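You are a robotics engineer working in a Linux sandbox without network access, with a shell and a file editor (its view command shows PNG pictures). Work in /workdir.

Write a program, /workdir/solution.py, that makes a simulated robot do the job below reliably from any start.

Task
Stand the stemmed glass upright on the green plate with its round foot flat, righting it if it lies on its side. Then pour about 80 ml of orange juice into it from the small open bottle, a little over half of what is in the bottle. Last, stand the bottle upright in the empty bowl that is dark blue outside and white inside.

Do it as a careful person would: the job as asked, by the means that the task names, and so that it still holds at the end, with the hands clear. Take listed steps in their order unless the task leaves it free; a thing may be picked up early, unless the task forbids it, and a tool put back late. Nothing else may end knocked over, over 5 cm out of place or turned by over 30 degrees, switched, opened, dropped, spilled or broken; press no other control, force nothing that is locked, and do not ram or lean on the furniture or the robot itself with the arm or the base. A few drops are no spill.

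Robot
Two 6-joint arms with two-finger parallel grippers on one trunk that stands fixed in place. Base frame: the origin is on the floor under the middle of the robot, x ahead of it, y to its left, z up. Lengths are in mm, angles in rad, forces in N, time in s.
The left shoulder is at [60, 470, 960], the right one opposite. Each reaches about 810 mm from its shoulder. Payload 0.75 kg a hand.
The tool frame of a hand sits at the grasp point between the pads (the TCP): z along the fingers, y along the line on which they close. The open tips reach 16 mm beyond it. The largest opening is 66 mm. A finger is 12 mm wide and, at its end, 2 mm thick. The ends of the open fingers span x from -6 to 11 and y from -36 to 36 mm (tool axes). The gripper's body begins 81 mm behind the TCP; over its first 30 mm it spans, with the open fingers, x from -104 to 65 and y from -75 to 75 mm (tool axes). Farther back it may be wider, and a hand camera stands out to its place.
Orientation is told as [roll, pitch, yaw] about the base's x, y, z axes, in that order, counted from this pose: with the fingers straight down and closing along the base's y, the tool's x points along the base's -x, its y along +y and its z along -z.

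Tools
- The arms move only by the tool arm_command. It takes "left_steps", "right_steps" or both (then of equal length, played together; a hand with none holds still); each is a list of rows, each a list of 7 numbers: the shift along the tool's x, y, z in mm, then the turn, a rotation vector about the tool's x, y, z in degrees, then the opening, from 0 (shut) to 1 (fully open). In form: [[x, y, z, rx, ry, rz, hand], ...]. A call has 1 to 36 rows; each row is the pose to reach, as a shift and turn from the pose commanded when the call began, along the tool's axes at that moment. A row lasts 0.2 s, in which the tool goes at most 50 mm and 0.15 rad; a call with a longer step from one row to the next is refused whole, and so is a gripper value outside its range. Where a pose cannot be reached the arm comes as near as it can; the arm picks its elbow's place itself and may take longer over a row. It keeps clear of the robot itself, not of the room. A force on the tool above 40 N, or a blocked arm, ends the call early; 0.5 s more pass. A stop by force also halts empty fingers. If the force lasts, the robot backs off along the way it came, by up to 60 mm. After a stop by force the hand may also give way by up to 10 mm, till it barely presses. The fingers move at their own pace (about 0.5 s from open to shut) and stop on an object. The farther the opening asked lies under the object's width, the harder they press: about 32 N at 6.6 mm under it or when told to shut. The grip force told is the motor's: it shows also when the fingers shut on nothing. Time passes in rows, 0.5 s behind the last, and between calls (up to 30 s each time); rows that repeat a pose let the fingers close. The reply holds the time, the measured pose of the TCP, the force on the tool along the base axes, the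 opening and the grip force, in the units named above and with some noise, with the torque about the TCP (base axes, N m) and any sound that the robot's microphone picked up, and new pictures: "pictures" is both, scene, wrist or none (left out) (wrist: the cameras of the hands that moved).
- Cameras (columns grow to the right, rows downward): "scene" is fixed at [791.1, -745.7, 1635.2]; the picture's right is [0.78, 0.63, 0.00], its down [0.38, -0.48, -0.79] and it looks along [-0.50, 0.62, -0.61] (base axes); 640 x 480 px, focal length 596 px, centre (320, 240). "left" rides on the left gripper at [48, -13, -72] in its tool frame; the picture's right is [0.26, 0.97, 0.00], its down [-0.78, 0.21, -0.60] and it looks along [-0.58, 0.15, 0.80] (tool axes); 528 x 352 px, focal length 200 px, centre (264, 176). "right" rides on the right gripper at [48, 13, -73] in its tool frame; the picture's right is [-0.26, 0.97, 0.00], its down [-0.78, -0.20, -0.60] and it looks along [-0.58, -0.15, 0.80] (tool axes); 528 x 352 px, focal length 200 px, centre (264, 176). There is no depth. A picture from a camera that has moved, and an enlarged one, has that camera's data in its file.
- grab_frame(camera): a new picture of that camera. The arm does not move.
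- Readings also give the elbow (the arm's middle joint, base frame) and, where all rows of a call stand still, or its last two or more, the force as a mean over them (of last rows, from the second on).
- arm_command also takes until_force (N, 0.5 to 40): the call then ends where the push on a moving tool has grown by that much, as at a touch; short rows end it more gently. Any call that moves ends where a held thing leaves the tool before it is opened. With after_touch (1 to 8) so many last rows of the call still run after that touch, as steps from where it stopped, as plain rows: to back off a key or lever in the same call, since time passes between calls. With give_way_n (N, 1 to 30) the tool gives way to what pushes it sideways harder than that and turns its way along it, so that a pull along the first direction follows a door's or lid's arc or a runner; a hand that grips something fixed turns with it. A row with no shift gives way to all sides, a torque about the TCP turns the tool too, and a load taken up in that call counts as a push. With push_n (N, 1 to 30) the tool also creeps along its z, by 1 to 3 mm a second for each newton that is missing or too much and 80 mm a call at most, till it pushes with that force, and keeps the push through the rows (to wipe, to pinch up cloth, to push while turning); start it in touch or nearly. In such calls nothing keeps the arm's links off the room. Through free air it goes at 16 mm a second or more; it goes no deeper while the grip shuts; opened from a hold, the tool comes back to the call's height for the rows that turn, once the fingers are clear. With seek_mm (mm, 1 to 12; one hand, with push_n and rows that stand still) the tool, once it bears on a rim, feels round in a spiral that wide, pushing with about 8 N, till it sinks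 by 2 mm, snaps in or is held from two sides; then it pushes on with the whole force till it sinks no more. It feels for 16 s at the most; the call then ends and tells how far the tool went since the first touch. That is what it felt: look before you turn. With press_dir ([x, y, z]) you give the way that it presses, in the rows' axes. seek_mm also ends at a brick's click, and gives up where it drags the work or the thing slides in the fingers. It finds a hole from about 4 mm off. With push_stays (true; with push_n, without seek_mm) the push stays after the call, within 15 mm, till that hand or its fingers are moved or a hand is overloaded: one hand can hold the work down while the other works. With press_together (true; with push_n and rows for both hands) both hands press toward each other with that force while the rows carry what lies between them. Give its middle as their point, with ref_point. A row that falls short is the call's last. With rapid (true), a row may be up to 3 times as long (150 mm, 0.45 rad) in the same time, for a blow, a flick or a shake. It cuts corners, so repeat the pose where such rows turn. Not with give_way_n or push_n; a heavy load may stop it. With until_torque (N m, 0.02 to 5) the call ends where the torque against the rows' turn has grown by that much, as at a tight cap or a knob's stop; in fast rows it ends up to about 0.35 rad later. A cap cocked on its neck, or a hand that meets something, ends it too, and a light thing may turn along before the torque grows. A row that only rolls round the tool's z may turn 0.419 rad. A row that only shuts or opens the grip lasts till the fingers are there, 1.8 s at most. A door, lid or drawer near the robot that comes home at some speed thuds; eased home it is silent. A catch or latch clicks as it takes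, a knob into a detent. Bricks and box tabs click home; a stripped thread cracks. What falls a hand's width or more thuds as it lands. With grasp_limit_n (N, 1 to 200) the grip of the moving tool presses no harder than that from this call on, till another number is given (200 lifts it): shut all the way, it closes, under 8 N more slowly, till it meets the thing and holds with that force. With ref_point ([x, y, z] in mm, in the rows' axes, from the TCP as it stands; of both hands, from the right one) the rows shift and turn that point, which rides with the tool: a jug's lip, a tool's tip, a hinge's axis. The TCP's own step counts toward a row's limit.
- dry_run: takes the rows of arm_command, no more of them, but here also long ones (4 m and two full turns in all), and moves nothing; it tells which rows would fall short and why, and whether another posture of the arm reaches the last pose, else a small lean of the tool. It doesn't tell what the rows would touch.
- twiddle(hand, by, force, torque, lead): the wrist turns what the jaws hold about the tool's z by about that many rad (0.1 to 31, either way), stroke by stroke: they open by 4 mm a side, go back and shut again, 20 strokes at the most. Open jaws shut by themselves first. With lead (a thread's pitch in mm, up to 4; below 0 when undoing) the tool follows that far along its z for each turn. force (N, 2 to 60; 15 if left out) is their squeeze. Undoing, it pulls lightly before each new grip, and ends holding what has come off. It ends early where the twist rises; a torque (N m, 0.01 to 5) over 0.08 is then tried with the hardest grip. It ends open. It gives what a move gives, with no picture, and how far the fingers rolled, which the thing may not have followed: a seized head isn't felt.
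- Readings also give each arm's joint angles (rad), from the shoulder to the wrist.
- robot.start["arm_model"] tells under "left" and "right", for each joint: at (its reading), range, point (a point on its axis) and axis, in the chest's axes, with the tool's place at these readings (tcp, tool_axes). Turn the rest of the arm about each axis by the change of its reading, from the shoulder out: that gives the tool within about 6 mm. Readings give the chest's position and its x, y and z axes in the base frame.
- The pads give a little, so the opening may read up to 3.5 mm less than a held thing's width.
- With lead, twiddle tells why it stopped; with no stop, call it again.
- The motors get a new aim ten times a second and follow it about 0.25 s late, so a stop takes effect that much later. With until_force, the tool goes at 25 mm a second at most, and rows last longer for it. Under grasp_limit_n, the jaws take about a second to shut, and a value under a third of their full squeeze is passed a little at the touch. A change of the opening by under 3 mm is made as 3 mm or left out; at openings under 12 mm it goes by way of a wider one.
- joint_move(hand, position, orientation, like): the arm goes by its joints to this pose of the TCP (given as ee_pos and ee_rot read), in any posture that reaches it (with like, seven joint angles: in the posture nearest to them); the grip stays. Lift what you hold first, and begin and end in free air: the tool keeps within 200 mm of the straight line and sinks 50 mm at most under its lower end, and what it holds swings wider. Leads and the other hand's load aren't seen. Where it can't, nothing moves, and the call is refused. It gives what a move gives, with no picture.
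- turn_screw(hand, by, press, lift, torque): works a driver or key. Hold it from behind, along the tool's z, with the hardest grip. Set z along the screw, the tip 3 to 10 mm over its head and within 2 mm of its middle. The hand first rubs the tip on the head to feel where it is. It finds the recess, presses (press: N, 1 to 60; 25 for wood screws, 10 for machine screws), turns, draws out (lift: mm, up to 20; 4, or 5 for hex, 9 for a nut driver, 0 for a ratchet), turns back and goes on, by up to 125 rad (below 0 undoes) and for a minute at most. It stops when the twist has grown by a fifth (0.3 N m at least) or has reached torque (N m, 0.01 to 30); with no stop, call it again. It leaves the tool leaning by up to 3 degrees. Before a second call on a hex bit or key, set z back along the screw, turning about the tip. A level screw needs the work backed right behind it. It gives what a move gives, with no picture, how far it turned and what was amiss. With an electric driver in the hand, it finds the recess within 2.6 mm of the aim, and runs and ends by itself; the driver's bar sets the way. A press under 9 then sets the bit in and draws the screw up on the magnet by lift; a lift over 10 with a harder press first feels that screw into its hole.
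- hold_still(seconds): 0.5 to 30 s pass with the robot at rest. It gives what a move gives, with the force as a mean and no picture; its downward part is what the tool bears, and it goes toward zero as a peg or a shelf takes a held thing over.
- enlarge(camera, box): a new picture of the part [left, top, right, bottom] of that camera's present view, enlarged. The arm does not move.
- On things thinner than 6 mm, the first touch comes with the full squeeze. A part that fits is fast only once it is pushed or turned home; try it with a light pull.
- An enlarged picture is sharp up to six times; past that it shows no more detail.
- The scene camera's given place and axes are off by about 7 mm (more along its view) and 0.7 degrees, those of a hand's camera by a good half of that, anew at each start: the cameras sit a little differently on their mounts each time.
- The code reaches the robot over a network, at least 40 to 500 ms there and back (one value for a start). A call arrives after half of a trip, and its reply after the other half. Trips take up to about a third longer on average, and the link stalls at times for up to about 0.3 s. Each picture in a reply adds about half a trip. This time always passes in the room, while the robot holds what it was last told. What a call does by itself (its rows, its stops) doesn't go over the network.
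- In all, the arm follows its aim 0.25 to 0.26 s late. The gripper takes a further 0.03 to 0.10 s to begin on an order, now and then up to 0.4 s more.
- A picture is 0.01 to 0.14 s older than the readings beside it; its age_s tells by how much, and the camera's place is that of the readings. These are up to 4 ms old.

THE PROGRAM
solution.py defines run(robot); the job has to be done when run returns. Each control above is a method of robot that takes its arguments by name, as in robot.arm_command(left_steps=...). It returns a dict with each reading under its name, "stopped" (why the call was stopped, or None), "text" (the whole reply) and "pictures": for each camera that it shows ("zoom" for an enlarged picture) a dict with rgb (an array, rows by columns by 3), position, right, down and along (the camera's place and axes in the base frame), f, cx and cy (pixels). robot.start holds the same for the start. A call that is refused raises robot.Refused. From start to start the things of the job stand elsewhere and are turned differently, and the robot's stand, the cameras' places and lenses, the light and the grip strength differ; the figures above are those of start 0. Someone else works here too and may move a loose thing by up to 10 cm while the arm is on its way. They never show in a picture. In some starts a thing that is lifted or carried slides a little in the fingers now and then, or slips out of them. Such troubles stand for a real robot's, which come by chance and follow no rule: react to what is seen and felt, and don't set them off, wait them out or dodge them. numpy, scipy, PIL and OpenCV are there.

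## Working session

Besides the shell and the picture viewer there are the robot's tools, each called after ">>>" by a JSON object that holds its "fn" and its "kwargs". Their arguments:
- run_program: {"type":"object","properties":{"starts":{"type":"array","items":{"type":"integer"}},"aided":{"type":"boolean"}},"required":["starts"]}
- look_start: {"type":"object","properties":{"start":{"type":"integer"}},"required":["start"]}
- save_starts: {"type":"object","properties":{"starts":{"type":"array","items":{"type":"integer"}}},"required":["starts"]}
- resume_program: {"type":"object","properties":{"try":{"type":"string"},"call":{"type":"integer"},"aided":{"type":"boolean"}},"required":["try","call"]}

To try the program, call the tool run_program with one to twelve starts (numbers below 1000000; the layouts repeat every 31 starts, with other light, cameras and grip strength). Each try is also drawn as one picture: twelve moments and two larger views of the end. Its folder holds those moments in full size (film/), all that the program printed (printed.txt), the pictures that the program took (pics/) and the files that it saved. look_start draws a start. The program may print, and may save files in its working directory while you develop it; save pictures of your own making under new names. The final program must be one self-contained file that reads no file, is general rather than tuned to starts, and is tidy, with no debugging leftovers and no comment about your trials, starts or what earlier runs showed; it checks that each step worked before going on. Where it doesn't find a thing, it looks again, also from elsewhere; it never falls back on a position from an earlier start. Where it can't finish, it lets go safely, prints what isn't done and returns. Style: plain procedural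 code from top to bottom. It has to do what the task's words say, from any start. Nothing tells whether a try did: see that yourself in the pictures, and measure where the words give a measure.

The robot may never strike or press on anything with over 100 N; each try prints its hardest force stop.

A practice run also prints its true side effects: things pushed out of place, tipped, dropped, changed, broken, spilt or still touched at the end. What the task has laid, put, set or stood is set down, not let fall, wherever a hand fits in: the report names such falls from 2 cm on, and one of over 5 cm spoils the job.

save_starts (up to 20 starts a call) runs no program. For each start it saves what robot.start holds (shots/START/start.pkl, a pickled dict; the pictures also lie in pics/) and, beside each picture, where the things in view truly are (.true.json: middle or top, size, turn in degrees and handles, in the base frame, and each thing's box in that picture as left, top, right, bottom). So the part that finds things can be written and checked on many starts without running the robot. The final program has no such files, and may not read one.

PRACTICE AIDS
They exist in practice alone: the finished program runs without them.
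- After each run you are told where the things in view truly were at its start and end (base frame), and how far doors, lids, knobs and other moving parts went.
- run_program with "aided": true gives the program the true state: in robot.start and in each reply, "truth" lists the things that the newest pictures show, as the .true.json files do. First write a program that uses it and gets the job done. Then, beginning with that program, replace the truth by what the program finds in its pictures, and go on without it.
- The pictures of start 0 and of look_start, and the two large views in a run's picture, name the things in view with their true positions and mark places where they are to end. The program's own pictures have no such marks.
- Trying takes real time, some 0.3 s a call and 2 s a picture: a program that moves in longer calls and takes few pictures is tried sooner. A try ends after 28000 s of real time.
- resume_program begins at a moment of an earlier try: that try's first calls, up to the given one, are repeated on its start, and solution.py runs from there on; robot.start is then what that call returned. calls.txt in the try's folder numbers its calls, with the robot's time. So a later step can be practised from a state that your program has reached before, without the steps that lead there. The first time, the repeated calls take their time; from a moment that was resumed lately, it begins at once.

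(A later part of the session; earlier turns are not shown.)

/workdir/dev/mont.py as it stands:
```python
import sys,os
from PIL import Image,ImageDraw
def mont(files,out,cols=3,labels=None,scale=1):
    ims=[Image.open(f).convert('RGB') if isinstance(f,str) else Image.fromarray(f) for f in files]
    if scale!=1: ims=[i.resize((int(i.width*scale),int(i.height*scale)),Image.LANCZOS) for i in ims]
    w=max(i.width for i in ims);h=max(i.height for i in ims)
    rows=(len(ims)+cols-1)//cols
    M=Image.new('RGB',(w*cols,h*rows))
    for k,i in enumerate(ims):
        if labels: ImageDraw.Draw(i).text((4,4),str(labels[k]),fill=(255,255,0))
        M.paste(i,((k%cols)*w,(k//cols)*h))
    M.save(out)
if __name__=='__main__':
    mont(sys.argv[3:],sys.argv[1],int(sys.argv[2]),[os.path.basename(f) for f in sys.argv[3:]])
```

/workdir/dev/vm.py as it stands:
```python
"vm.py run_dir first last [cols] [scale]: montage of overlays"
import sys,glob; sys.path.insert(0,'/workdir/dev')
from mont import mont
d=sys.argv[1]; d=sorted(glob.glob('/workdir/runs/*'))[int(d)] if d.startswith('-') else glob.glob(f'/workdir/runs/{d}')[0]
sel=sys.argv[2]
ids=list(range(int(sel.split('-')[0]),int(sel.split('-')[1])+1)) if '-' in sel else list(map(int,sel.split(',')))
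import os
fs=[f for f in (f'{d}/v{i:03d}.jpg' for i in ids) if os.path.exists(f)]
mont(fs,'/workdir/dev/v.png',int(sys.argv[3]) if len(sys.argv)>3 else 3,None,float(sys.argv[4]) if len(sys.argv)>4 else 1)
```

>>> {"fn": "run_program", "kwargs": {"starts": [10,16,7,19], "aided": true}}

```text
start 10: the program ran to its end; ended at 191 s after 97 calls; force stops 0; side effects: none; picture: runs/033_start10/film.png
truly, at the start (base frame, mm): coupe glass middle [534.0, -397.0, 957.0], turned -60.0 degrees; side plate middle [555.0, -237.0, 910.0], turned 23.0 degrees; juice bottle middle [497.0, 263.0, 964.0], turned 151.0 degrees; cereal bowl middle [528.0, 86.0, 934.0], turned 113.0 degrees; lid middle [530.0, -530.0, 1007.0], turned -90.0 degrees; tea tin middle [530.0, -530.0, 956.0], turned -90.0 degrees
truly, at the end (base frame, mm): coupe glass middle [537.0, -390.0, 947.0], turned -28.0 degrees; side plate middle [552.0, -216.0, 910.0], turned 23.0 degrees; juice bottle middle [497.0, 263.0, 964.0], turned 151.0 degrees; cereal bowl middle [528.0, 86.0, 934.0], turned 113.0 degrees; lid middle [530.0, -530.0, 1007.0], turned -90.0 degrees
truly, parts that move: spray rocker turns from 12 (shut) to 0 (open) degrees: 0 at the start, 0 to 0 on the way, 0 at the end; spray head slides from 0 (shut) to 150 (open) mm: -0 at the start, -0 to -0 on the way, -0 at the end
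While standing the glass on the plate: the glass is not where it was.
While standing the glass on the plate: the glass is not where it was.
While standing the glass on the plate: the glass is not where it was.
While standing the glass on the plate: the glass is not where it was.
Not done: standing the glass on the plate, pouring the juice, standing the bottle in the bowl. About 0 ml are poured.

start 16: the program ran to its end; ended at 480 s after 279 calls; force stops 0; side effects: bottle tipped; bottle is still touched; picture: runs/033_start16/film.png
truly, at the start (base frame, mm): coupe glass middle [417.0, -382.0, 948.0], turned -160.0 degrees; side plate middle [436.0, -190.0, 910.0], turned 20.0 degrees; juice bottle middle [349.0, 245.0, 964.0], turned 110.0 degrees; cereal bowl middle [465.0, 60.0, 934.0], turned -90.0 degrees; lid middle [430.0, -530.0, 1007.0], turned -90.0 degrees; tea tin middle [430.0, -530.0, 956.0], turned -90.0 degrees; bottle cap middle [520.0, 240.0, 908.0], turned -90.0 degrees; tea towel middle [433.0, 770.0, 903.0], its own corners [[319.0, 603.0, 901.0], [324.0, 605.0, 903.0], [323.0, 612.0, 904.0], [323.0, 616.0, 906.0]], 27% lying open; slice of bread middle [666.0, 507.0, 926.0]; slice of bread middle [664.0, 510.0, 913.0]; bread plate middle [665.0, 510.0, 910.0], turned -90.0 degrees; sponge middle [675.0, -426.0, 914.0]
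truly, at the end (base frame, mm): coupe glass middle [438.0, -192.0, 983.0], turned -160.0 degrees; side plate middle [436.0, -190.0, 910.0], turned 20.0 degrees; juice bottle middle [307.0, 78.0, 1080.0], turned 141.0 degrees; cereal bowl middle [465.0, 60.0, 934.0], turned -90.0 degrees; bottle cap middle [520.0, 240.0, 908.0], turned -90.0 degrees; spray rocker middle [747.0, -34.0, 1151.0], turned to 0.0 degrees (shut 12.0, open 0.0)
truly, parts that move: spray rocker turns from 12 (shut) to 0 (open) degrees: 0 at the start, 0 to 0 on the way, 0 at the end; pause button slides from 3 (shut) to 0 (open) mm: -0 at the start, -0 to -0 on the way, -0 at the end; spray head slides from 0 (shut) to 150 (open) mm: -0 at the start, -0 to -0 on the way, -0 at the end; top drawer slides from 0 (shut) to 475 (open) mm: 0 at the start, 0 to 0 on the way, 0 at the end
While standing the bottle in the bowl: the fingers did not close on the bottle as they should.
While standing the bottle in the bowl: the bottle is not where it was.
While standing the bottle in the bowl: the bottle is not where it was.
While standing the bottle in the bowl: the bottle is not where it was.
The bottle could not be put back: the bottle is not where it was.
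Not done: standing the bottle in the bowl. About 79 ml are poured.

start 7: the program ran to its end; ended at 350 s after 222 calls; force stops 0; side effects: none; picture: runs/033_start7/film.png
truly, at the start (base frame, mm): coupe glass middle [467.0, -332.0, 948.0], turned -160.0 degrees; side plate middle [458.0, -121.0, 910.0], turned -176.0 degrees; juice bottle middle [419.0, 245.0, 964.0], turned -143.0 degrees; cereal bowl middle [515.0, 110.0, 934.0], turned -90.0 degrees; lid middle [480.0, -480.0, 1007.0], turned -90.0 degrees; tea tin middle [480.0, -480.0, 956.0], turned -90.0 degrees; bottle cap middle [570.0, 290.0, 908.0], turned -90.0 degrees
truly, at the end (base frame, mm): coupe glass middle [460.0, -122.0, 983.0], turned -155.0 degrees; side plate middle [458.0, -121.0, 910.0], turned -176.0 degrees; juice bottle middle [513.0, 107.0, 972.0], turned -126.0 degrees; cereal bowl middle [515.0, 110.0, 934.0], turned -90.0 degrees; lid middle [480.0, -480.0, 1007.0], turned -90.0 degrees; bottle cap middle [570.0, 290.0, 908.0], turned -90.0 degrees
truly, parts that move: spray rocker turns from 12 (shut) to 0 (open) degrees: 0 at the start, 0 to 0 on the way, 0 at the end; spray head slides from 0 (shut) to 150 (open) mm: -0 at the start, -0 to -0 on the way, -0 at the end
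Done: the glass stands on the plate with about 81 ml in it, the bottle in the bowl.

start 19: the program ran to its end; ended at 664 s after 355 calls; force stops 1, the hardest at 40 N; side effects: bottle is still touched; picture: runs/033_start19/film.png
truly, at the start (base frame, mm): coupe glass middle [488.0, -338.0, 956.0], turned -49.0 degrees; side plate middle [479.0, -165.0, 910.0], turned 59.0 degrees; juice bottle middle [453.0, 320.0, 964.0], turned -78.0 degrees; cereal bowl middle [471.0, 135.0, 934.0], turned -149.0 degrees; lid middle [480.0, -480.0, 1007.0], turned -90.0 degrees; tea tin middle [480.0, -480.0, 956.0], turned -90.0 degrees; bottle cap middle [570.0, 290.0, 908.0], turned -90.0 degrees
truly, at the end (base frame, mm): coupe glass middle [480.0, -165.0, 983.0], turned -130.0 degrees; side plate middle [479.0, -165.0, 910.0], turned 60.0 degrees; juice bottle middle [354.0, 74.0, 1073.0], turned -134.0 degrees; cereal bowl middle [471.0, 135.0, 934.0], turned -149.0 degrees; bottle cap middle [570.0, 290.0, 908.0], turned -90.0 degrees; spray rocker middle [797.0, 16.0, 1151.0], turned to 0.0 degrees (shut 12.0, open 0.0)
truly, parts that move: spray rocker turns from 12 (shut) to 0 (open) degrees: 0 at the start, 0 to 0 on the way, 0 at the end; spray head slides from 0 (shut) to 150 (open) mm: -0 at the start, -0 to -0 on the way, -0 at the end; top drawer slides from 0 (shut) to 475 (open) mm: 0 at the start, 0 to 0 on the way, 0 at the end; toaster browning dial turns from 0 (shut) to 250 (open) degrees: 100 at the start, 100 to 100 on the way, 100 at the end; pause button slides from 3 (shut) to 0 (open) mm: -0 at the start, -0 to -0 on the way, -0 at the end
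While standing the bottle in the bowl: the fingers did not close on the bottle as they should.
While standing the bottle in the bowl: the bottle is not where it was.
While standing the bottle in the bowl: the fingers did not close on the bottle as they should.
While standing the bottle in the bowl: the left arm did not get through: stopped in row 3 (left hand): the force on the tool passed its limit at 40 N (the readings are from after the stop) (hand on the other arm); the commanded pose is now the measured one.
The bottle could not be put back: the fingers did not close on the bottle as they should.
Not done: standing the bottle in the bowl. About 78 ml are poured.
```

```bash
cd /workdir; cat dev/lg.py | head -30; python dev/lg.py 033_start10 | cut -c1-200 | head -90
```

```text
"lg.py run [from_call] [to_call] [-m]: compact log (fits, notes; -m adds moves)"
import sys,re,glob
d=glob.glob(f'/workdir/runs/{sys.argv[1]}')[0]; a=[x for x in sys.argv[2:] if not x.startswith('-')]
lo=int(a[0]) if a else 0; hi=int(a[1]) if len(a)>1 else 10**9; mv='-m' in sys.argv; n=0
for l in open(d+'/dbg.txt'):
    l=l.rstrip(); m=re.match(r'#(\d+)',l)
    if m: n=int(m.group(1))
    if not lo<=n<=hi: continue
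    if m and not mv: continue
    if ' dish ' in l and '-d' not in sys.argv: continue
    if 'touch_down' in l and '-t' not in sys.argv: continue
    l=re.sub(r'stops so far.*','',l); l=re.sub(r'\(\d+\.\ds\) ','',l); l=re.sub(r'(\d)\.(?=[\s\]])',r'\1',l); l=re.sub(r'\[\s+','[',l); l=re.sub(r'\s+',' ',l); l=l.replace('search ','').replace('np.float64','')
    l=re.sub(r'<\w+','',l); l=re.sub(r'(\.\d\d)\d+',r'\1',l)
    if m: l=re.sub(r'\] \[[^\]]*\] F','] F',l); l=re.sub(r'^(#\d+) [\d.]+',r'\1',l); l=re.sub(r'w ([\d.]+) [\d.]+',r'w\1',l)
    print(l[:170])
 v3 seek_glass glass [522.4 -484.1 946.5] tilt 75.9 az 90 yaw 0.2 level 0.0 m 0.46 off [-12 -12 8]
 v4 pick_glass glass [527.4 -456.5 931.9] tilt 70.7 az 87 yaw 3.8 level 72.0 m 0.48 off [-2 13 0]
 v5 take glass [527.2 -464.7 929.7] tilt 69.1 az 86 yaw 3.0 level 72.0 m 0.39 off [-2 4 0]
 v6 take glass [529.5 -469.5 929 ] tilt 69.1 az 85 yaw 2.7 level 72.0 m 0.30 off [1 -1 -1]
 v7 take glass [530 -468.7 929.3] tilt 69.1 az 85 yaw 1.7 level 72.0 m 0.28 off [2 -0 -0]
 OPEN v8 coupe glass [534.0, -397.0, 957.0] tilt 76 plate [555.0, -237.0, 910.0] tilt 0 bowl [528.0, 86.0, 934.0] tilt 0
 SHUT v9 coupe glass [534.0, -397.0, 957.0] tilt 76 plate [555.0, -237.0, 910.0] tilt 0 bowl [528.0, 86.0, 934.0] tilt 0
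 v10 stand_glass glass [611 -306.3 953.3] tilt 11.2 az 56 yaw 23.2 level 72.0 m 0.09 off [68 -70 -11]
!! While standing the glass on the plate: the glass is not where it was.
 v13 stand_glass glass [576.9 -243.3 990.8] tilt 17.8 az -75 yaw 23.7 level 72.0 m 0.12 off [39 -39 11]
!! While standing the glass on the plate: the glass is not where it was.
 v16 stand_glass glass [553.9 -303.2 959.1] tilt 15.7 az -7 yaw 25.1 level 72.0 m 0.10 off [22 -85 -20]
!! While standing the glass on the plate: the glass is not where it was.
 v19 stand_glass glass [592.3 -209.2 1000.9] tilt 17.5 az -68 yaw 23.9 level 72.0 m 0.07 off [52 -4 22]
!! While standing the glass on the plate: the glass is not where it was.
REFUSED joint_move it found no way there; nothing moved
 ABOVE v20 coupe glass [535.0, -388.0, 975.0] tilt 109 plate [556.0, -236.0, 910.0] tilt 0 bowl [528.0, 86.0, 934.0] tilt 0
 DOWN v21 coupe glass [537.0, -390.0, 947.0] tilt 84 plate [552.0, -216.0, 910.0] tilt 0 bowl [528.0, 86.0, 934.0] tilt 0
 touch -7.8 aim [-4 -3.3 -13.2]
!! Not done: standing the glass on the plate, pouring the juice, standing the bottle in the bowl. About 0 ml are poured.
```

View /workdir/runs/033_start10/film.png

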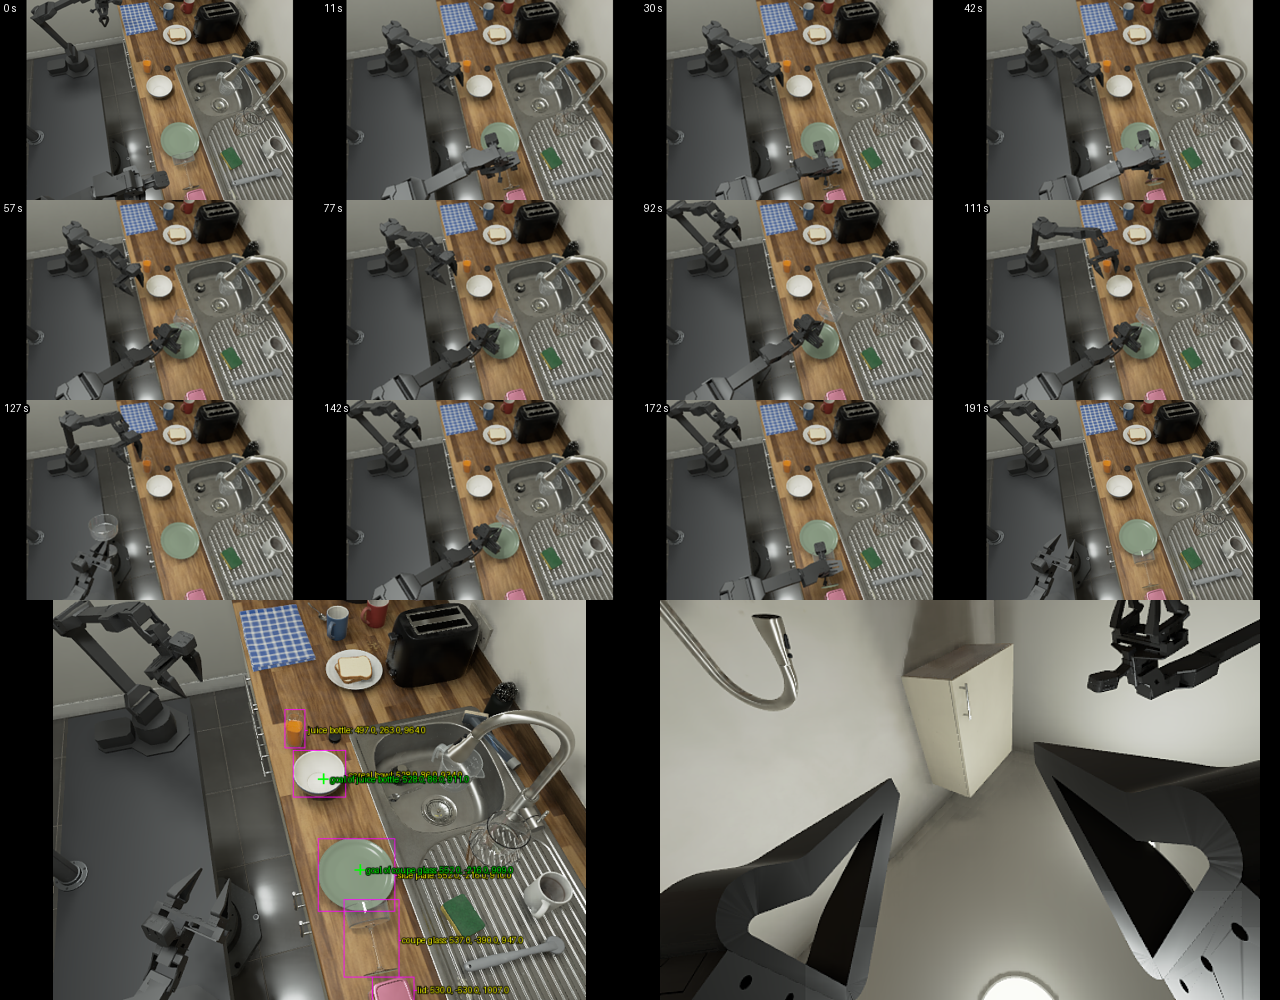

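```bash
cd /workdir && python dev/vm.py 033_start10 7,9,10,13,16,19 3 0.9; python dev/lg.py 033_start10 10 45 -m | cut -c1-170; grep -h "HELD coupe" runs/02[236]*/dbg.txt
```

```text
#12 take r at [525.2 -405.3 975.1] err [-1.2 0.8 -2.1] F [3 1 7] w65.9 q4,5 0.06 1.15
#13 settle r at [525.5 -407 974.3] err [-2.2 -0 -5.1] F [-9 0 1] w65.9 q4,5 0.06 1.15
 v6 take glass [529.5 -469.5 929 ] tilt 69.1 az 85 yaw 2.7 level 72.0 m 0.30 off [1 -1 -1]
#16 take r at [523.5 -412.9 985.6] err [-2.4 0.1 -20.4] F [-5 1 -8] w65.9 q4,5 0.06 1.22
#17 take r at [531 -411.4 980.4] err [-0.4 -0.5 -1.3] F [4 -1 7] w65.9 q4,5 0.07 1.15
#18 settle r at [530.1 -411.6 976.4] err [0.4 -1.2 -1.4] F [4 -0 5] w65.9 q4,5 0.07 1.15
 v7 take glass [530 -468.7 929.3] tilt 69.1 az 85 yaw 1.7 level 72.0 m 0.28 off [2 -0 -0]
#21 settle r at [534.1 -409.1 953.5] err [-0.5 -2 -1.4] F [3 -1 6] w65.9 q4,5 0.07 1.08
 OPEN v8 coupe glass [534.0, -397.0, 957.0] tilt 76 plate [555.0, -237.0, 910.0] tilt 0 bowl [528.0, 86.0, 934.0] tilt 0
#23 set_grip r at [534.7 -408.6 952.5] err [0.1 -1.5 -2.4] F [3 -1 8] w5.3 q4,5 0.06 1.07
 SHUT v9 coupe glass [534.0, -397.0, 957.0] tilt 76 plate [555.0, -237.0, 910.0] tilt 0 bowl [528.0, 86.0, 934.0] tilt 0
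#25 lift r at [535.8 -407.8 1080.9] err [1.2 -0.7 -14 ] F [-14 -2 -13] w6.5 q4,5 0.06 1.54
#26 stand_glass r at [548.5 -253.1 1076.4] err [-1.6 -1.6 -9.6] F [-23 -10 -13] w6.5 q4,5 0.00 1.44
#27 stand_glass r at [553.6 -250.9 1031 ] err [3.5 0.6 -25 ] F [17 6 -5] w6.7 q4,5 -0.02 -0.24
 v10 stand_glass glass [611 -306.3 953.3] tilt 11.2 az 56 yaw 23.2 level 72.0 m 0.09 off [68 -70 -11]
!! While standing the glass on the plate: the glass is not where it was.
#31 withdraw l at [385.7 -18.4 1144 ] err [0.1 -0.8 -9 ] F [-15 21 -15] w65.9 q4,5 0.00 1.18
#32 glide_in_reach l at [368.7 6.6 1179.2] err [4.7 -8.1 -28.5] F [-2 2 -11] w65.9 q4,5 -0.00 1.33
#33 rest l at [232.3 296.3 1167.3] err [2.3 -3.7 -2.7] F [5 -7 9] w65.9 q4,5 -0.00 1.42
#34 glide_in_reach r at [554.9 -249.7 1117.8] err [4.8 1.8 -32.2] F [-0 -0 -12] w6.7 q4,5 0.01 0.06
#35 rest r at [233.3 -257.6 1164.2] err [3.3 2.4 -5.8] F [6 7 5] w6.5 q4,5 -0.04 -0.20
#37 watch l at [364.6 17.8 1180.9] err [0.9 1.9 -9.1] F [-12 20 -15] w65.9 q4,5 0.00 1.38
#40 stand_glass r at [543.8 -254.4 1043.4] err [-4.6 0.1 -12.6] F [-13 -5 -2] w6.5 q4,5 -0.02 -0.24
 v13 stand_glass glass [576.9 -243.3 990.8] tilt 17.8 az -75 yaw 23.7 level 72.0 m 0.12 off [39 -39 11]
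!! While standing the glass on the plate: the glass is not where it was.
#44 withdraw l at [364.4 15.8 1190.4] err [0.7 -0.1 -8 ] F [-14 20 -18] w65.9 q4,5 0.00 1.41
#45 rest l at [231.7 297.4 1166.6] err [1.7 -2.6 -3.4] F [3 -7 11] w65.9 q4,5 0.00 1.43
```

View /workdir/dev/v.png

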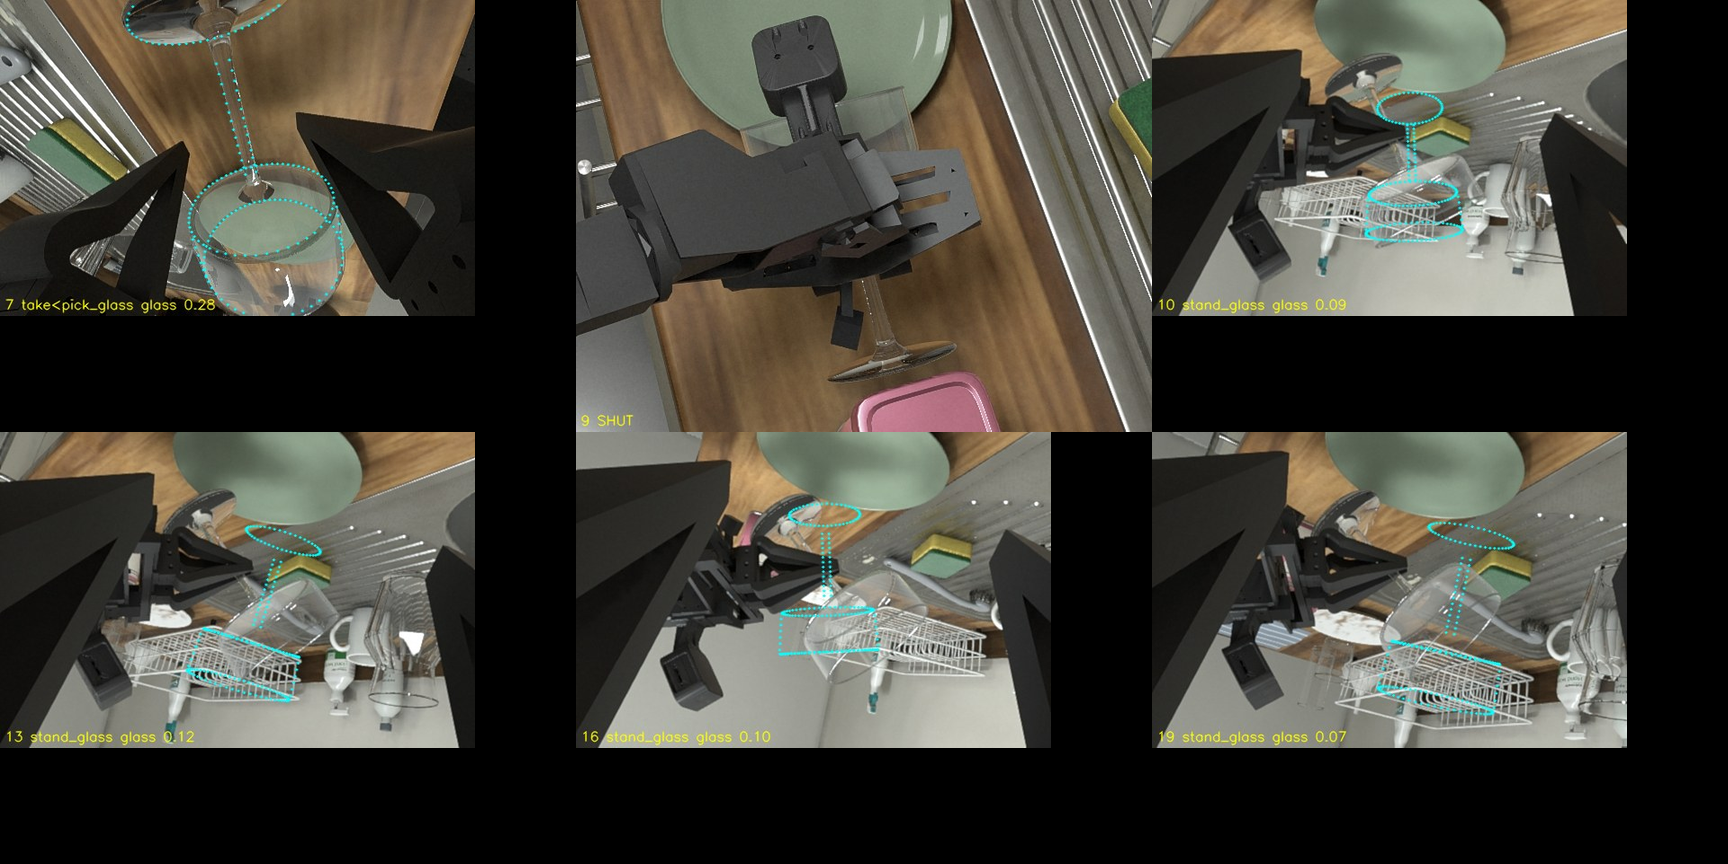

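```bash
cd /workdir && grep -H "HELD glass" runs/0[23]*/dbg.txt | sed 's/runs.//; s/.dbg.txt: *HELD glass//' ; for s in 16 19 7; do echo == $s; python dev/lg.py 033_start$s | grep -v "glass \[\|coupe" | cut -c1-150 | head -64; done
```

```text
021_start1 tcp in thing [-0.4 -0.  65.1] dip 13.5 lean 0.0
021_start2 tcp in thing [ 0.8  0.  67.4] dip 16.3 lean 0.0
021_start4 tcp in thing [ 2.6  0.  63.7] dip 15.4 lean 0.0
022_start11 tcp in thing [-0.4  0.  65. ] dip 16.8 lean 0.0
022_start2 tcp in thing [ 0.9 -0.  66.8] dip 14.7 lean 0.0
022_start25 tcp in thing [-0.   0.  65.9] dip 15.5 lean 0.0
022_start4 tcp in thing [ 1.5 -0.  64.4] dip 15.5 lean 0.0
023_start13 tcp in thing [ 0.2  0.  65.9] dip 13.4 lean 0.0
023_start2 tcp in thing [ 1.9  0.  66.2] dip 15.1 lean 0.0
023_start25 tcp in thing [-0.2  0.  65.6] dip 14.9 lean 0.0
023_start3 tcp in thing [-1.4 -0.  65.5] dip 1.4 lean 9.6
023_start3 tcp in thing [-1.4 -0.  65.5] dip 4.2 lean 6.8
026_start0 tcp in thing [-1.2 -0.  66.1] dip 12.3 lean 0.0
026_start10 tcp in thing [ 0.4 -0.  64.2] dip 6.7 lean 4.3
026_start12 tcp in thing [ 2.6 -0.  65.8] dip 12.5 lean 0.0
026_start14 tcp in thing [ 2.1  0.  63.3] dip -1.0 lean 12.0
026_start16 tcp in thing [ 0.  -0.  64.9] dip 18.0 lean 0.0
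026_start17 tcp in thing [-0.3 -0.  65.2] dip 13.4 lean 0.0
026_start18 tcp in thing [ 0.1 -0.  64.6] dip 12.7 lean 0.0
026_start5 tcp in thing [ 0.9  0.  64.4] dip 11.8 lean 0.0
026_start6 tcp in thing [-0.2  0.  64.1] dip 16.9 lean 0.0
026_start7 tcp in thing [-1.1  0.  64.9] dip 10.1 lean 0.9
026_start8 tcp in thing [ 1.8  0.  63.9] dip 16.1 lean 0.0
026_start9 tcp in thing [-0.2 -0.  66.1] dip 15.1 lean 0.0
033_start16 tcp in thing [ 0.1 -0.  64.3] dip 15.9 lean 0.0
033_start19 tcp in thing [-1.6  0.  64.9] dip 10.5 lean 0.5
033_start7 tcp in thing [ 0.3 -0.  64.6] dip 12.8 lean 0.0
== 16
 HELD glass tcp in thing [0.1 -0 64.3] dip 15.9 lean 0.0
 touch 2.8 aim [-0.5 0.4 -1.2]
 v22 seek_bottle bottle [359.6 243.2 900.2] tilt 0.3 az -149 yaw 19.9 level 70.2 m 0.78 off [10 -2 0]
 v23 pick_bottle bottle [346.7 244 898.3] tilt 1.3 az 91 yaw 18.3 level 69.9 m 0.71 off [-2 1 -2]
 v24 take bottle [347.7 244.2 899.5] tilt 1.0 az 113 yaw 19.4 level 70.1 m 0.80 off [-2 0 -1]
 v25 take bottle [348.6 243.8 898.2] tilt 0.2 az -50 yaw 20.0 level 70.1 m 0.79 off [-0 -1 -2]
 OPEN v26 juice bottle [349.0, 245.0, 964.0] tilt 0 plate [436.0, -190.0, 910.0] tilt 0 bowl [465.0, 60.0, 934.0] tilt 0
 SHUT v27 juice bottle [348.0, 244.0, 964.0] tilt 0 plate [436.0, -190.0, 910.0] tilt 0 bowl [465.0, 60.0, 934.0] tilt 0
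 v28 hand_over bottle [323.1 119.3 1044.8] tilt 7.3 az -147 yaw 55.6 level 68.8 m 1.05 off [-10 17 -1]
 v29 take bottle [338.9 128.8 1052.8] tilt 12.9 az -133 yaw 53.7 level 69.9 m 0.91 off [3 21 6]
 v30 take bottle [346.9 144 1046.3] tilt 14.9 az -140 yaw 47.6 level 69.9 m 0.78 off [8 36 -1]
 v31 take bottle [343.7 130.1 1049.1] tilt 15.8 az -141 yaw 47.6 level 69.9 m 0.57 off [4 22 2]
 v32 take bottle [334.3 121.6 1041.1] tilt 17.5 az -144 yaw 51.1 level 69.9 m 0.68 off [-7 13 -7]
 v33 take bottle [334.7 122.7 1041.5] tilt 24.1 az -141 yaw 50.8 level 69.9 m 0.79 off [-12 9 -9]
 OPEN v34 juice bottle [326.0, 97.0, 1108.0] tilt 1 plate [436.0, -190.0, 910.0] tilt 0 bowl [465.0, 60.0, 934.0] tilt 0
 SHUT v35 juice bottle [326.0, 97.0, 1108.0] tilt 1 plate [436.0, -190.0, 910.0] tilt 0 bowl [465.0, 60.0, 934.0] tilt 0
 v36 note_slide bottle [322 107.9 1040.5] tilt 3.5 az 168 yaw 50.0 level 69.6 m 0.69 off [-9 12 -3]
 SLIDE False tcp in thing [-0.2 0 32.5] dip 2.4 -> seen [8 0.3 29.3] dip -19.7
 v39 note_slide bottle [305 -187.6 1124.6] tilt 23.8 az 45 yaw 51.0 level 78.2 m 0.88 off [2 9 -6]
 SLIDE True tcp in thing [-0.2 0 32.5] dip 2.4 -> seen [6.1 1.2 28.6] dip -19.9
 v41 steer bottle [298.5 -192.2 1132.1] tilt 25.8 az 44 yaw 47.8 level 70.8 m 0.69 off [-2 5 1]
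 v43 steer bottle [277 -215.5 1078.4] tilt 21.0 az 49 yaw 44.1 level 71.0 m 0.62 off [-3 8 1]
 v44 measure_juice bottle [276.4 -218.7 1076.7] tilt 21.1 az 50 yaw 45.5 level 71.9 m 0.62 off [-4 5 0]
 POURED 0.0 level 70.5 full 70.5 tcp in thing [6 0 28.6] dip -19.9
 v47 note_slide bottle [283.1 -211.3 1065.6] tilt 22.8 az 52 yaw 51.4 level 67.2 m 0.95 off [0 10 -6]
 SLIDE False tcp in thing [6 0 28.6] dip -19.9 -> seen [7.5 0.6 29.5] dip -22.2
 v48 measure_juice bottle [278.8 -209.4 1073.8] tilt 22.3 az 49 yaw 44.0 level 60.3 m 0.65 off [-3 11 2]
 POURED 19.6 level 60.3 full 70.5 tcp in thing [6 0 28.6] dip -19.9
 v51 note_slide bottle [284.3 -212.8 1066.4] tilt 22.4 az 51 yaw 51.4 level 46.4 m 0.98 off [2 10 -6]
 SLIDE False tcp in thing [6 0 28.6] dip -19.9 -> seen [7.5 0.9 29.2] dip -22.1
 v52 measure_juice bottle [279.9 -211.3 1074.4] tilt 21.8 az 48 yaw 43.4 level 42.0 m 0.62 off [-2 10 2]
 POURED 54.6 level 42.0 full 70.5 tcp in thing [6 0 28.6] dip -19.9
 v55 note_slide bottle [284.2 -212.6 1066.7] tilt 22.6 az 51 yaw 51.3 level 34.1 m 1.04 off [2 10 -6]
 SLIDE False tcp in thing [6 0 28.6] dip -19.9 -> seen [7.5 1 29.2] dip -22.1
 v56 measure_juice bottle [280.1 -210.4 1075.4] tilt 22.6 az 48 yaw 46.2 level 30.6 m 0.57 off [-2 11 3]
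 POURED 76.5 level 30.6 full 70.5 tcp in thing [6 0 28.6] dip -19.9
 v59 note_slide bottle [280.9 -215.6 1066.8] tilt 20.0 az 53 yaw 49.4 level 32.1 m 1.03 off [1 10 -6]
 SLIDE True tcp in thing [6 0 28.6] dip -19.9 -> seen [11.9 0.2 30.3] dip -19.5
 v61 steer bottle [276.8 -213.7 1074.7] tilt 19.6 az 52 yaw 39.5 level 28.9 m 0.56 off [-3 11 2]
 v62 measure_juice bottle [276.1 -215.6 1073.5] tilt 19.7 az 51 yaw 39.5 level 29.5 m 0.55 off [-3 9 2]
 POURED 78.7 level 29.5 full 70.5 tcp in thing [11.9 0 30.3] dip -19.5
REFUSED joint_move it found no way there; nothing moved
 v64 note_slide bottle [319.2 105.1 1038.8] tilt 4.2 az 160 yaw 49.7 level 15.1 m 1.02 off [-4 14 -1]
 SLIDE False tcp in thing [11.9 0 30.3] dip -19.5 -> seen [11.5 0.2 30.2] dip -20.1
 v65 take bottle [329.2 76.9 1029.8] tilt 21.5 az 47 yaw 50.7 level 29.5 m 0.48 off [26 1 -14]
 v66 take bottle [337 78.3 1015.7] tilt 21.5 az 47 yaw 50.7 level 29.5 m 0.42 off [18 13 -11]
 v67 take bottle [334.2 67.5 1010.2] tilt 21.5 az 47 yaw 50.7 level 29.5 m 0.38 off [38 -1 -10]
 v68 take bottle [335.3 66.2 1008.3] tilt 21.5 az 47 yaw 50.7 level 29.5 m 0.34 off [40 -2 -12]
 OPEN v69 juice bottle [323.0, 71.0, 1054.0] tilt 53 plate [436.0, -190.0, 910.0] tilt 0 bowl [465.0, 60.0, 934.0] tilt 0
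 SHUT v70 juice bottle [313.0, 82.0, 1053.0] tilt 36 plate [436.0, -190.0, 910.0] tilt 0 bowl [465.0, 60.0, 934.0] tilt 0
!! While standing the bottle in the bowl: the fingers did not close on the bottle as they should.
 v72 note_slide bottle [316 100.9 1026.6] tilt 6.6 az 73 yaw 50.4 level 48.4 m 0.70 off [9 27 7]
 SLIDE True tcp in thing [11.9 0 30.3] dip -19.5 -> seen [11.8 1.1 47 ] dip -27.8
 v73 take bottle [323.7 75.3 1025.3] tilt 29.6 az 49 yaw 51.0 level 29.5 m 0.31 off [36 18 -2]
 v74 take bottle [324.8 74.3 1030.1] tilt 29.6 az 49 yaw 51.0 level 29.5 m 0.30 off [37 16 3]
!! While standing the bottle in the bowl: the bottle is not where it was.
 v76 note_slide bottle [314.2 96.4 1028.8] tilt 14.5 az 65 yaw 50.1 level 43.6 m 0.66 off [11 32 7]
 SLIDE False tcp in thing [11.7 0 47.1] dip -27.8 -> seen [9.5 0.5 47.7] dip -35.2
 v77 take bottle [323.7 73.8 1026.4] tilt 30.1 az 49 yaw 50.8 level 29.5 m 0.30 off [35 18 -2]
!! While standing the bottle in the bowl: the bottle is not where it was.
 v79 note_slide bottle [314.8 95.1 1023.6] tilt 8.2 az 87 yaw 47.8 level 46.9 m 0.60 off [7 26 5]
 SLIDE False tcp in thing [11.7 0 47.1] dip -27.8 -> seen [15.1 1.2 51.3] dip -28.2
 v80 take bottle [308 89.5 1031.5] tilt 29.6 az 49 yaw 50.8 level 29.5 m 0.29 off [22 34 6]
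!! While standing the bottle in the bowl: the bottle is not where it was.
== 19
 HELD glass tcp in thing [-1.6 0 64.9] dip 10.5 lean 0.5
 touch 0.5 aim [-0.7 -0.5 -0.8]
 v22 seek_bottle bottle [456.3 326.9 879.9] tilt 0.2 az -164 yaw 12.0 level 70.2 m 0.84 off [3 7 -20]
 v23 pick_bottle bottle [448.7 315.2 900.7] tilt 1.9 az 85 yaw 12.2 level 71.1 m 0.69 off [-4 -3 1]
 v24 take bottle [450.7 316.8 900.7] tilt 2.1 az 137 yaw 12.5 level 70.7 m 0.75 off [-4 -2 1]
 v25 take bottle [451.5 317.2 899.7] tilt 1.7 az 112 yaw 11.9 level 70.7 m 0.66 off [-2 -1 -0]
 OPEN v26 juice bottle [453.0, 320.0, 964.0] tilt 0 plate [479.0, -165.0, 910.0] tilt 0 bowl [471.0, 135.0, 934.0] tilt 0
 SHUT v27 juice bottle [453.0, 320.0, 964.0] tilt 0 plate [479.0, -165.0, 910.0] tilt 0 bowl [471.0, 135.0, 934.0] tilt 0
 v28 hand_over bottle [359.5 93.3 1051.3] tilt 8.0 az -109 yaw 44.9 level 73.1 m 1.34 off [25 -16 9]
 v29 take bottle [355.4 91.3 1049.6] tilt 11.3 az -124 yaw 48.1 level 71.1 m 1.17 off [16 -20 6]
 v30 take bottle [352.7 91.2 1050.8] tilt 9.9 az -125 yaw 48.7 level 71.1 m 0.86 off [14 -18 8]
 OPEN v31 juice bottle [332.0, 100.0, 1105.0] tilt 3 plate [479.0, -165.0, 910.0] tilt 0 bowl [471.0, 135.0, 934.0] tilt 0
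 SHUT v32 juice bottle [333.0, 100.0, 1105.0] tilt 3 plate [479.0, -165.0, 910.0] tilt 0 bowl [471.0, 135.0, 934.0] tilt 0
 v33 note_slide bottle [346.3 84 1049.1] tilt 1.6 az -1 yaw 48.2 level 54.1 m 0.73 off [12 -16 10]
 SLIDE True tcp in thing [0.1 0 32.5] dip 0.2 -> seen [5.8 -0.5 31.3] dip -10.4
 v36 note_slide bottle [339 -171.5 1113.9] tilt 11.4 az 48 yaw 47.2 level 53.2 m 0.81 off [2 -12 11]
 SLIDE False tcp in thing [5.8 0 31.3] dip -10.4 -> seen [6 -0.6 33.6] dip -7.4
 v38 steer bottle [340.7 -171.8 1103.6] tilt 13.1 az 60 yaw 51.0 level 70.6 m 0.74 off [2 -8 -0]
 v40 steer bottle [337.8 -175 1070 ] tilt 12.5 az 46 yaw 51.3 level 70.8 m 0.70 off [1 -8 -1]
 v41 measure_juice bottle [337.5 -175.2 1069.7] tilt 12.5 az 46 yaw 51.3 level 70.8 m 0.70 off [1 -8 -1]
 POURED 0.0 level 70.8 full 70.8 tcp in thing [5.8 0 31.3] dip -10.4
 v44 note_slide bottle [343.1 -172.1 1069.2] tilt 9.5 az 38 yaw 45.9 level 72.8 m 0.82 off [2 -14 10]
 SLIDE True tcp in thing [5.8 0 31.3] dip -10.4 -> seen [4.7 0.7 33.6] dip -4.6
 v46 steer bottle [341.1 -159.9 1064.2] tilt 10.7 az 33 yaw 53.7 level 66.2 m 0.73 off [2 -2 5]
 v48 steer bottle [344.5 -175.7 1063.7] tilt 7.5 az 40 yaw 49.9 level 70.0 m 0.69 off [2 -10 -1]
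 v50 steer bottle [347.9 -165.5 1069.8] tilt 5.8 az 55 yaw 46.7 level 69.9 m 0.73 off [2 -9 -1]
 v51 measure_juice bottle [347.9 -165.3 1070.3] tilt 6.0 az 52 yaw 46.8 level 69.9 m 0.73 off [2 -9 -0]
 POURED 1.8 level 69.9 full 70.8 tcp in thing [4.7 0 33.6] dip -4.6
 v54 note_slide bottle [353.1 -164.8 1074.9] tilt 5.7 az 49 yaw 45.7 level 48.1 m 0.94 off [2 -15 10]
 SLIDE False tcp in thing [4.7 0 33.6] dip -4.6 -> seen [5.9 -0.5 33.8] dip -5.1
 v55 measure_juice bottle [351.8 -160.2 1064.7] tilt 6.7 az 49 yaw 47.2 level 48.5 m 0.71 off [2 -10 -1]
 POURED 43.0 level 48.5 full 70.8 tcp in thing [4.7 0 33.6] dip -4.6
 v58 note_slide bottle [352.1 -167.9 1075.2] tilt 8.5 az 50 yaw 46.2 level 34.6 m 1.00 off [3 -14 11]
 SLIDE False tcp in thing [4.7 0 33.6] dip -4.6 -> seen [5.7 -0.7 33.6] dip -7.6
 v59 measure_juice bottle [352.4 -163.9 1064.1] tilt 6.7 az 50 yaw 46.9 level 35.1 m 0.70 off [2 -11 -0]
 POURED 68.6 level 35.1 full 70.8 tcp in thing [4.7 0 33.6] dip -4.6
 v62 note_slide bottle [354.1 -164.7 1072.6] tilt 2.3 az 46 yaw 45.8 level 29.9 m 0.93 off [3 -15 10]
 SLIDE True tcp in thing [4.7 0 33.6] dip -4.6 -> seen [5.7 -0.1 34.9] dip -1.5
 v64 steer bottle [352.6 -162.6 1061.3] tilt 2.9 az 51 yaw 47.4 level 30.4 m 0.76 off [2 -12 -1]
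 v65 measure_juice bottle [352.4 -161.1 1061.7] tilt 2.8 az 54 yaw 47.4 level 30.4 m 0.73 off [1 -11 -0]
 POURED 77.6 level 30.4 full 70.8 tcp in thing [5.7 0 34.9] dip -1.5
 v67 note_slide bottle [354.5 95.1 1043.9] tilt 22.2 az -128 yaw 47.8 level 30.6 m 0.83 off [10 -17 6]
 SLIDE True tcp in thing [5.7 0 34.9] dip -1.5 -> seen [6.4 0.2 39.2] dip 12.4
 v68 take bottle [345.8 100.2 1050 ] tilt 23.3 az -127 yaw 50.7 level 30.4 m 0.41 off [3 -13 14]
 v69 take bottle [343.7 92.1 1054.5] tilt 23.3 az -127 yaw 50.7 level 30.4 m 0.46 off [1 -22 20]
 v70 take bottle [353.6 88.9 1049.4] tilt 23.3 az -127 yaw 50.7 level 30.4 m 0.41 off [10 -25 16]
 v71 take bottle [362 85.2 1046.4] tilt 23.3 az -127 yaw 50.7 level 30.4 m 0.37 off [19 -29 13]
 OPEN v72 juice bottle [339.0, 89.0, 1083.0] tilt 18 plate [479.0, -165.0, 910.0] tilt 0 bowl [471.0, 135.0, 934.0] tilt 0
 SHUT v73 juice bottle [339.0, 89.0, 1082.0] tilt 19 plate [479.0, -165.0, 910.0] tilt 0 bowl [471.0, 135.0, 934.0] tilt 0
!! While standing the bottle in the bowl: the fingers did not close on the bottle as they should.
 v75 note_slide bottle [355.6 96.5 1043 ] tilt 24.8 az -129 yaw 48.0 level 30.2 m 0.83 off [11 -17 6]
 SLIDE False tcp in thing [6.4 0 39.2] dip 12.4 -> seen [6.8 0.2 39.6] dip 15.2
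 v76 take bottle [346.6 97.9 1046.7] tilt 23.2 az -126 yaw 50.9 level 30.4 m 0.44 off [4 -15 13]
 v77 take bottle [356.6 93.6 1041.4] tilt 23.2 az -126 yaw 50.9 level 30.4 m 0.42 off [14 -20 8]
 v78 take bottle [367.4 84.5 1038.3] tilt 23.2 az -126 yaw 50.9 level 30.4 m 0.42 off [23 -29 10]
 v79 take bottle [382.8 77.9 1020.5] tilt 23.2 az -126 yaw 50.9 level 30.4 m 0.37 off [36 -34 -6]
 v80 take bottle [375.5 79.1 1031.9] tilt 23.2 az -126 yaw 50.9 level 30.4 m 0.27 off [23 -30 12]
!! While standing the bottle in the bowl: the bottle is not where it was.
 v82 note_slide bottle [356.2 97.3 1046.5] tilt 25.2 az -130 yaw 47.4 level 30.3 m 0.82 off [11 -18 6]
 SLIDE False tcp in thing [6.4 0 39.2] dip 12.4 -> seen [6.8 0.2 39.5] dip 15.2
 v83 take bottle [345 100.7 1051.8] tilt 23.5 az -127 yaw 50.6 level 30.4 m 0.38 off [2 -14 13]
 v84 take bottle [358.1 93.8 1044.9] tilt 23.5 az -127 yaw 50.6 level 30.4 m 0.45 off [15 -21 8]
 v85 take bottle [367.6 86.7 1042 ] tilt 23.5 az -127 yaw 50.6 level 30.4 m 0.42 off [24 -28 6]
 v86 take bottle [363.8 80.9 1055.6] tilt 23.5 az -127 yaw 50.6 level 30.4 m 0.37 off [17 -33 23]
== 7
 HELD glass tcp in thing [0.3 -0 64.6] dip 12.8 lean 0.0
 touch 1.8 aim [-0.2 -0.3 -1.2]
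 v20 seek_bottle bottle [389.7 241.5 906.6] tilt 0.6 az 4 yaw 36.4 level 71.0 m 0.65 off [-29 -3 7]
 v21 pick_bottle bottle [419.9 256.1 895 ] tilt 5.1 az -114 yaw 38.1 level 70.9 m 0.75 off [-1 6 -5]
 v22 take bottle [419.5 249.2 895.6] tilt 2.2 az -126 yaw 34.5 level 70.9 m 0.75 off [-1 2 -4]
 v23 take bottle [418.6 247.8 895.3] tilt 2.9 az -114 yaw 34.4 level 70.9 m 0.71 off [-2 -0 -5]
 OPEN v24 juice bottle [419.0, 245.0, 964.0] tilt 0 plate [458.0, -121.0, 910.0] tilt 0 bowl [515.0, 110.0, 934.0] tilt 0
 SHUT v25 juice bottle [420.0, 245.0, 964.0] tilt 0 plate [458.0, -121.0, 910.0] tilt 0 bowl [515.0, 110.0, 934.0] tilt 0
 v26 hand_over bottle [318.8 109.5 1057.7] tilt 5.9 az 32 yaw 55.4 level 74.1 m 0.98 off [-4 12 12]
 v27 take bottle [318.9 104.5 1054.9] tilt 8.0 az 32 yaw 55.2 level 71.0 m 0.90 off [-2 9 8]
 v28 take bottle [321 105.3 1050.7] tilt 3.6 az 8 yaw 54.2 level 71.0 m 0.95 off [-3 6 5]
 OPEN v29 juice bottle [328.0, 100.0, 1109.0] tilt 3 plate [458.0, -121.0, 910.0] tilt 0 bowl [515.0, 110.0, 934.0] tilt 0
 SHUT v30 juice bottle [328.0, 100.0, 1109.0] tilt 3 plate [458.0, -121.0, 910.0] tilt 0 bowl [515.0, 110.0, 934.0] tilt 0
 v31 note_slide bottle [316 102 1052] tilt 5.7 az 25 yaw 54.0 level 72.8 m 0.94 off [-4 4 8]
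 SLIDE False tcp in thing [1 0 35.9] dip 6.5 -> seen [5.6 0.1 33.1] dip 4.2
 v34 note_slide bottle [351.2 -108.8 1112.2] tilt 4.2 az -149 yaw 50.3 level 68.7 m 0.93 off [-4 3 6]
 SLIDE True tcp in thing [1 0 35.9] dip 6.5 -> seen [4 0.6 30.3] dip 8.2
 v36 steer bottle [355 -105.9 1106.6] tilt 3.3 az -126 yaw 49.5 level 70.6 m 0.81 off [2 5 0]
 v38 steer bottle [343.4 -100.9 1067.9] tilt 6.1 az -137 yaw 46.2 level 70.7 m 0.76 off [2 8 1]
 v39 measure_juice bottle [343.2 -101.1 1067.4] tilt 6.0 az -136 yaw 45.1 level 70.8 m 0.77 off [2 8 1]
 POURED 0.0 level 70.8 full 70.8 tcp in thing [4 0 30.3] dip 8.2
 v42 note_slide bottle [340.1 -102.8 1060.1] tilt 5.9 az -140 yaw 52.2 level 67.4 m 0.89 off [-5 3 7]
 SLIDE False tcp in thing [4 0 30.3] dip 8.2 -> seen [4.5 0.3 30.2] dip 8.6
 v43 measure_juice bottle [346.1 -100.3 1054.5] tilt 4.5 az -140 yaw 44.4 level 70.5 m 0.75 off [2 6 1]
 POURED 0.6 level 70.5 full 70.8 tcp in thing [4 0 30.3] dip 8.2
 v46 note_slide bottle [337.7 -104.3 1057.7] tilt 2.9 az -137 yaw 52.1 level 49.1 m 0.96 off [-5 4 5]
 SLIDE False tcp in thing [4 0 30.3] dip 8.2 -> seen [5.2 0 32 ] dip 5.9
 v47 measure_juice bottle [344.8 -101 1053.5] tilt 4.3 az -139 yaw 43.8 level 50.2 m 0.71 off [1 7 0]
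 POURED 39.6 level 50.2 full 70.8 tcp in thing [4 0 30.3] dip 8.2
 v50 note_slide bottle [340.2 -101.5 1054.1] tilt 8.2 az -128 yaw 52.7 level 34.2 m 1.12 off [-4 4 2]
 SLIDE True tcp in thing [4 0 30.3] dip 8.2 -> seen [5.3 0.1 36.3] dip 10.9
 v52 steer bottle [347.4 -100.7 1052.5] tilt 7.8 az -134 yaw 47.5 level 32.7 m 0.76 off [2 6 1]
 v54 steer bottle [353.5 -100.7 1064.9] tilt 9.2 az -133 yaw 44.1 level 32.7 m 0.73 off [2 9 1]
 v55 measure_juice bottle [353.6 -100.9 1065.9] tilt 9.1 az -134 yaw 43.2 level 32.7 m 0.74 off [3 9 1]
 POURED 73.3 level 32.7 full 70.8 tcp in thing [5.3 0 36.3] dip 10.9
 v58 note_slide bottle [347.4 -103.3 1069 ] tilt 6.5 az -122 yaw 51.7 level 30.2 m 1.01 off [-3 6 3]
 SLIDE False tcp in thing [5.3 0 36.3] dip 10.9 -> seen [4.8 0.2 36.5] dip 7.6
 v59 measure_juice bottle [355.9 -99.6 1067.8] tilt 9.4 az -134 yaw 42.5 level 28.7 m 0.76 off [3 9 1]
 POURED 81.0 level 28.7 full 70.8 tcp in thing [5.3 0 36.3] dip 10.9
 v61 note_slide bottle [318.3 104.6 1048.2] tilt 5.3 az -76 yaw 55.5 level 28.7 m 1.03 off [-6 2 7]
 SLIDE False tcp in thing [5.3 0 36.3] dip 10.9 -> seen [6.3 -0.5 35.6] dip 12.5
 v62 take bottle [333 104.6 1039.8] tilt 5.1 az -112 yaw 51.0 level 28.7 m 0.53 off [5 2 1]
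 v63 take bottle [332 103.6 1037.4] tilt 5.1 az -112 yaw 51.0 level 28.7 m 0.49 off [4 1 -1]
 OPEN v64 juice bottle [326.0, 97.0, 1102.0] tilt 3 plate [458.0, -121.0, 910.0] tilt 0 bowl [515.0, 110.0, 934.0] tilt 0
 SHUT v65 juice bottle [327.0, 97.0, 1101.0] tilt 2 plate [458.0, -121.0, 910.0] tilt 0 bowl [515.0, 110.0, 934.0] tilt 0
 HELD bottle tcp in thing [0.1 0 80 ] dip 52.2 lean 0.0
 v67 steer bottle [489 114.7 1013.9] tilt 1.9 az -39 yaw 51.7 level 28.7 m 0.86 off [6 -4 5]
 v69 steer bottle [532.8 122.6 976.1] tilt 0.4 az 74 yaw 52.9 level 28.7 m 0.81 off [15 7 -4]
 v71 steer bottle [524.4 111 986.6] tilt 0.7 az 171 yaw 53.1 level 28.7 m 0.80 off [14 6 -2]
 v73 steer bottle [523.9 114.4 936.8] tilt 0.5 az -53 yaw 50.2 level 28.7 m 0.78 off [12 6 -4]
 ABOVE v74 juice bottle [513.0, 109.0, 986.0] tilt 3 plate [458.0, -121.0, 910.0] tilt 0 bowl [515.0, 110.0, 934.0] tilt 0
 DOWN v75 juice bottle [515.0, 109.0, 973.0] tilt 3 plate [458.0, -121.0, 910.0] tilt 0 bowl [515.0, 110.0, 934.0] tilt 0
 touch -3.4 aim [-0.5 0.1 -0.7]
 v77 stand_bottle bottle [523.3 109.8 908 ] tilt 0.3 az 90 yaw 52.5 level 26.2 m 0.44 off [10 3 -0]
!! Done: the glass stands on the plate with about 81 ml in it, the bottle in the bowl.
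 v78 bottle [485.2 105.9 912.9] tilt 0.9 az -3 yaw 56.7 level 29.8 m 0.39 off [-27 -1 5]
 FINAL level 29.8 -> 78.9 ml (own 81.0) m 0.39 [513.0, 107.0, 972.0] tilt 0 [515.0, 110.0, 934.0] tilt 0
```

```bash
cd /workdir && python dev/vm.py 033_start19 67,68,69,70,71,72 3 0.9; cp dev/v.png dev/v1.png; python dev/vm.py 033_start16 28,29,30,33,34,65 3 0.9
```

```text
(no output)
```

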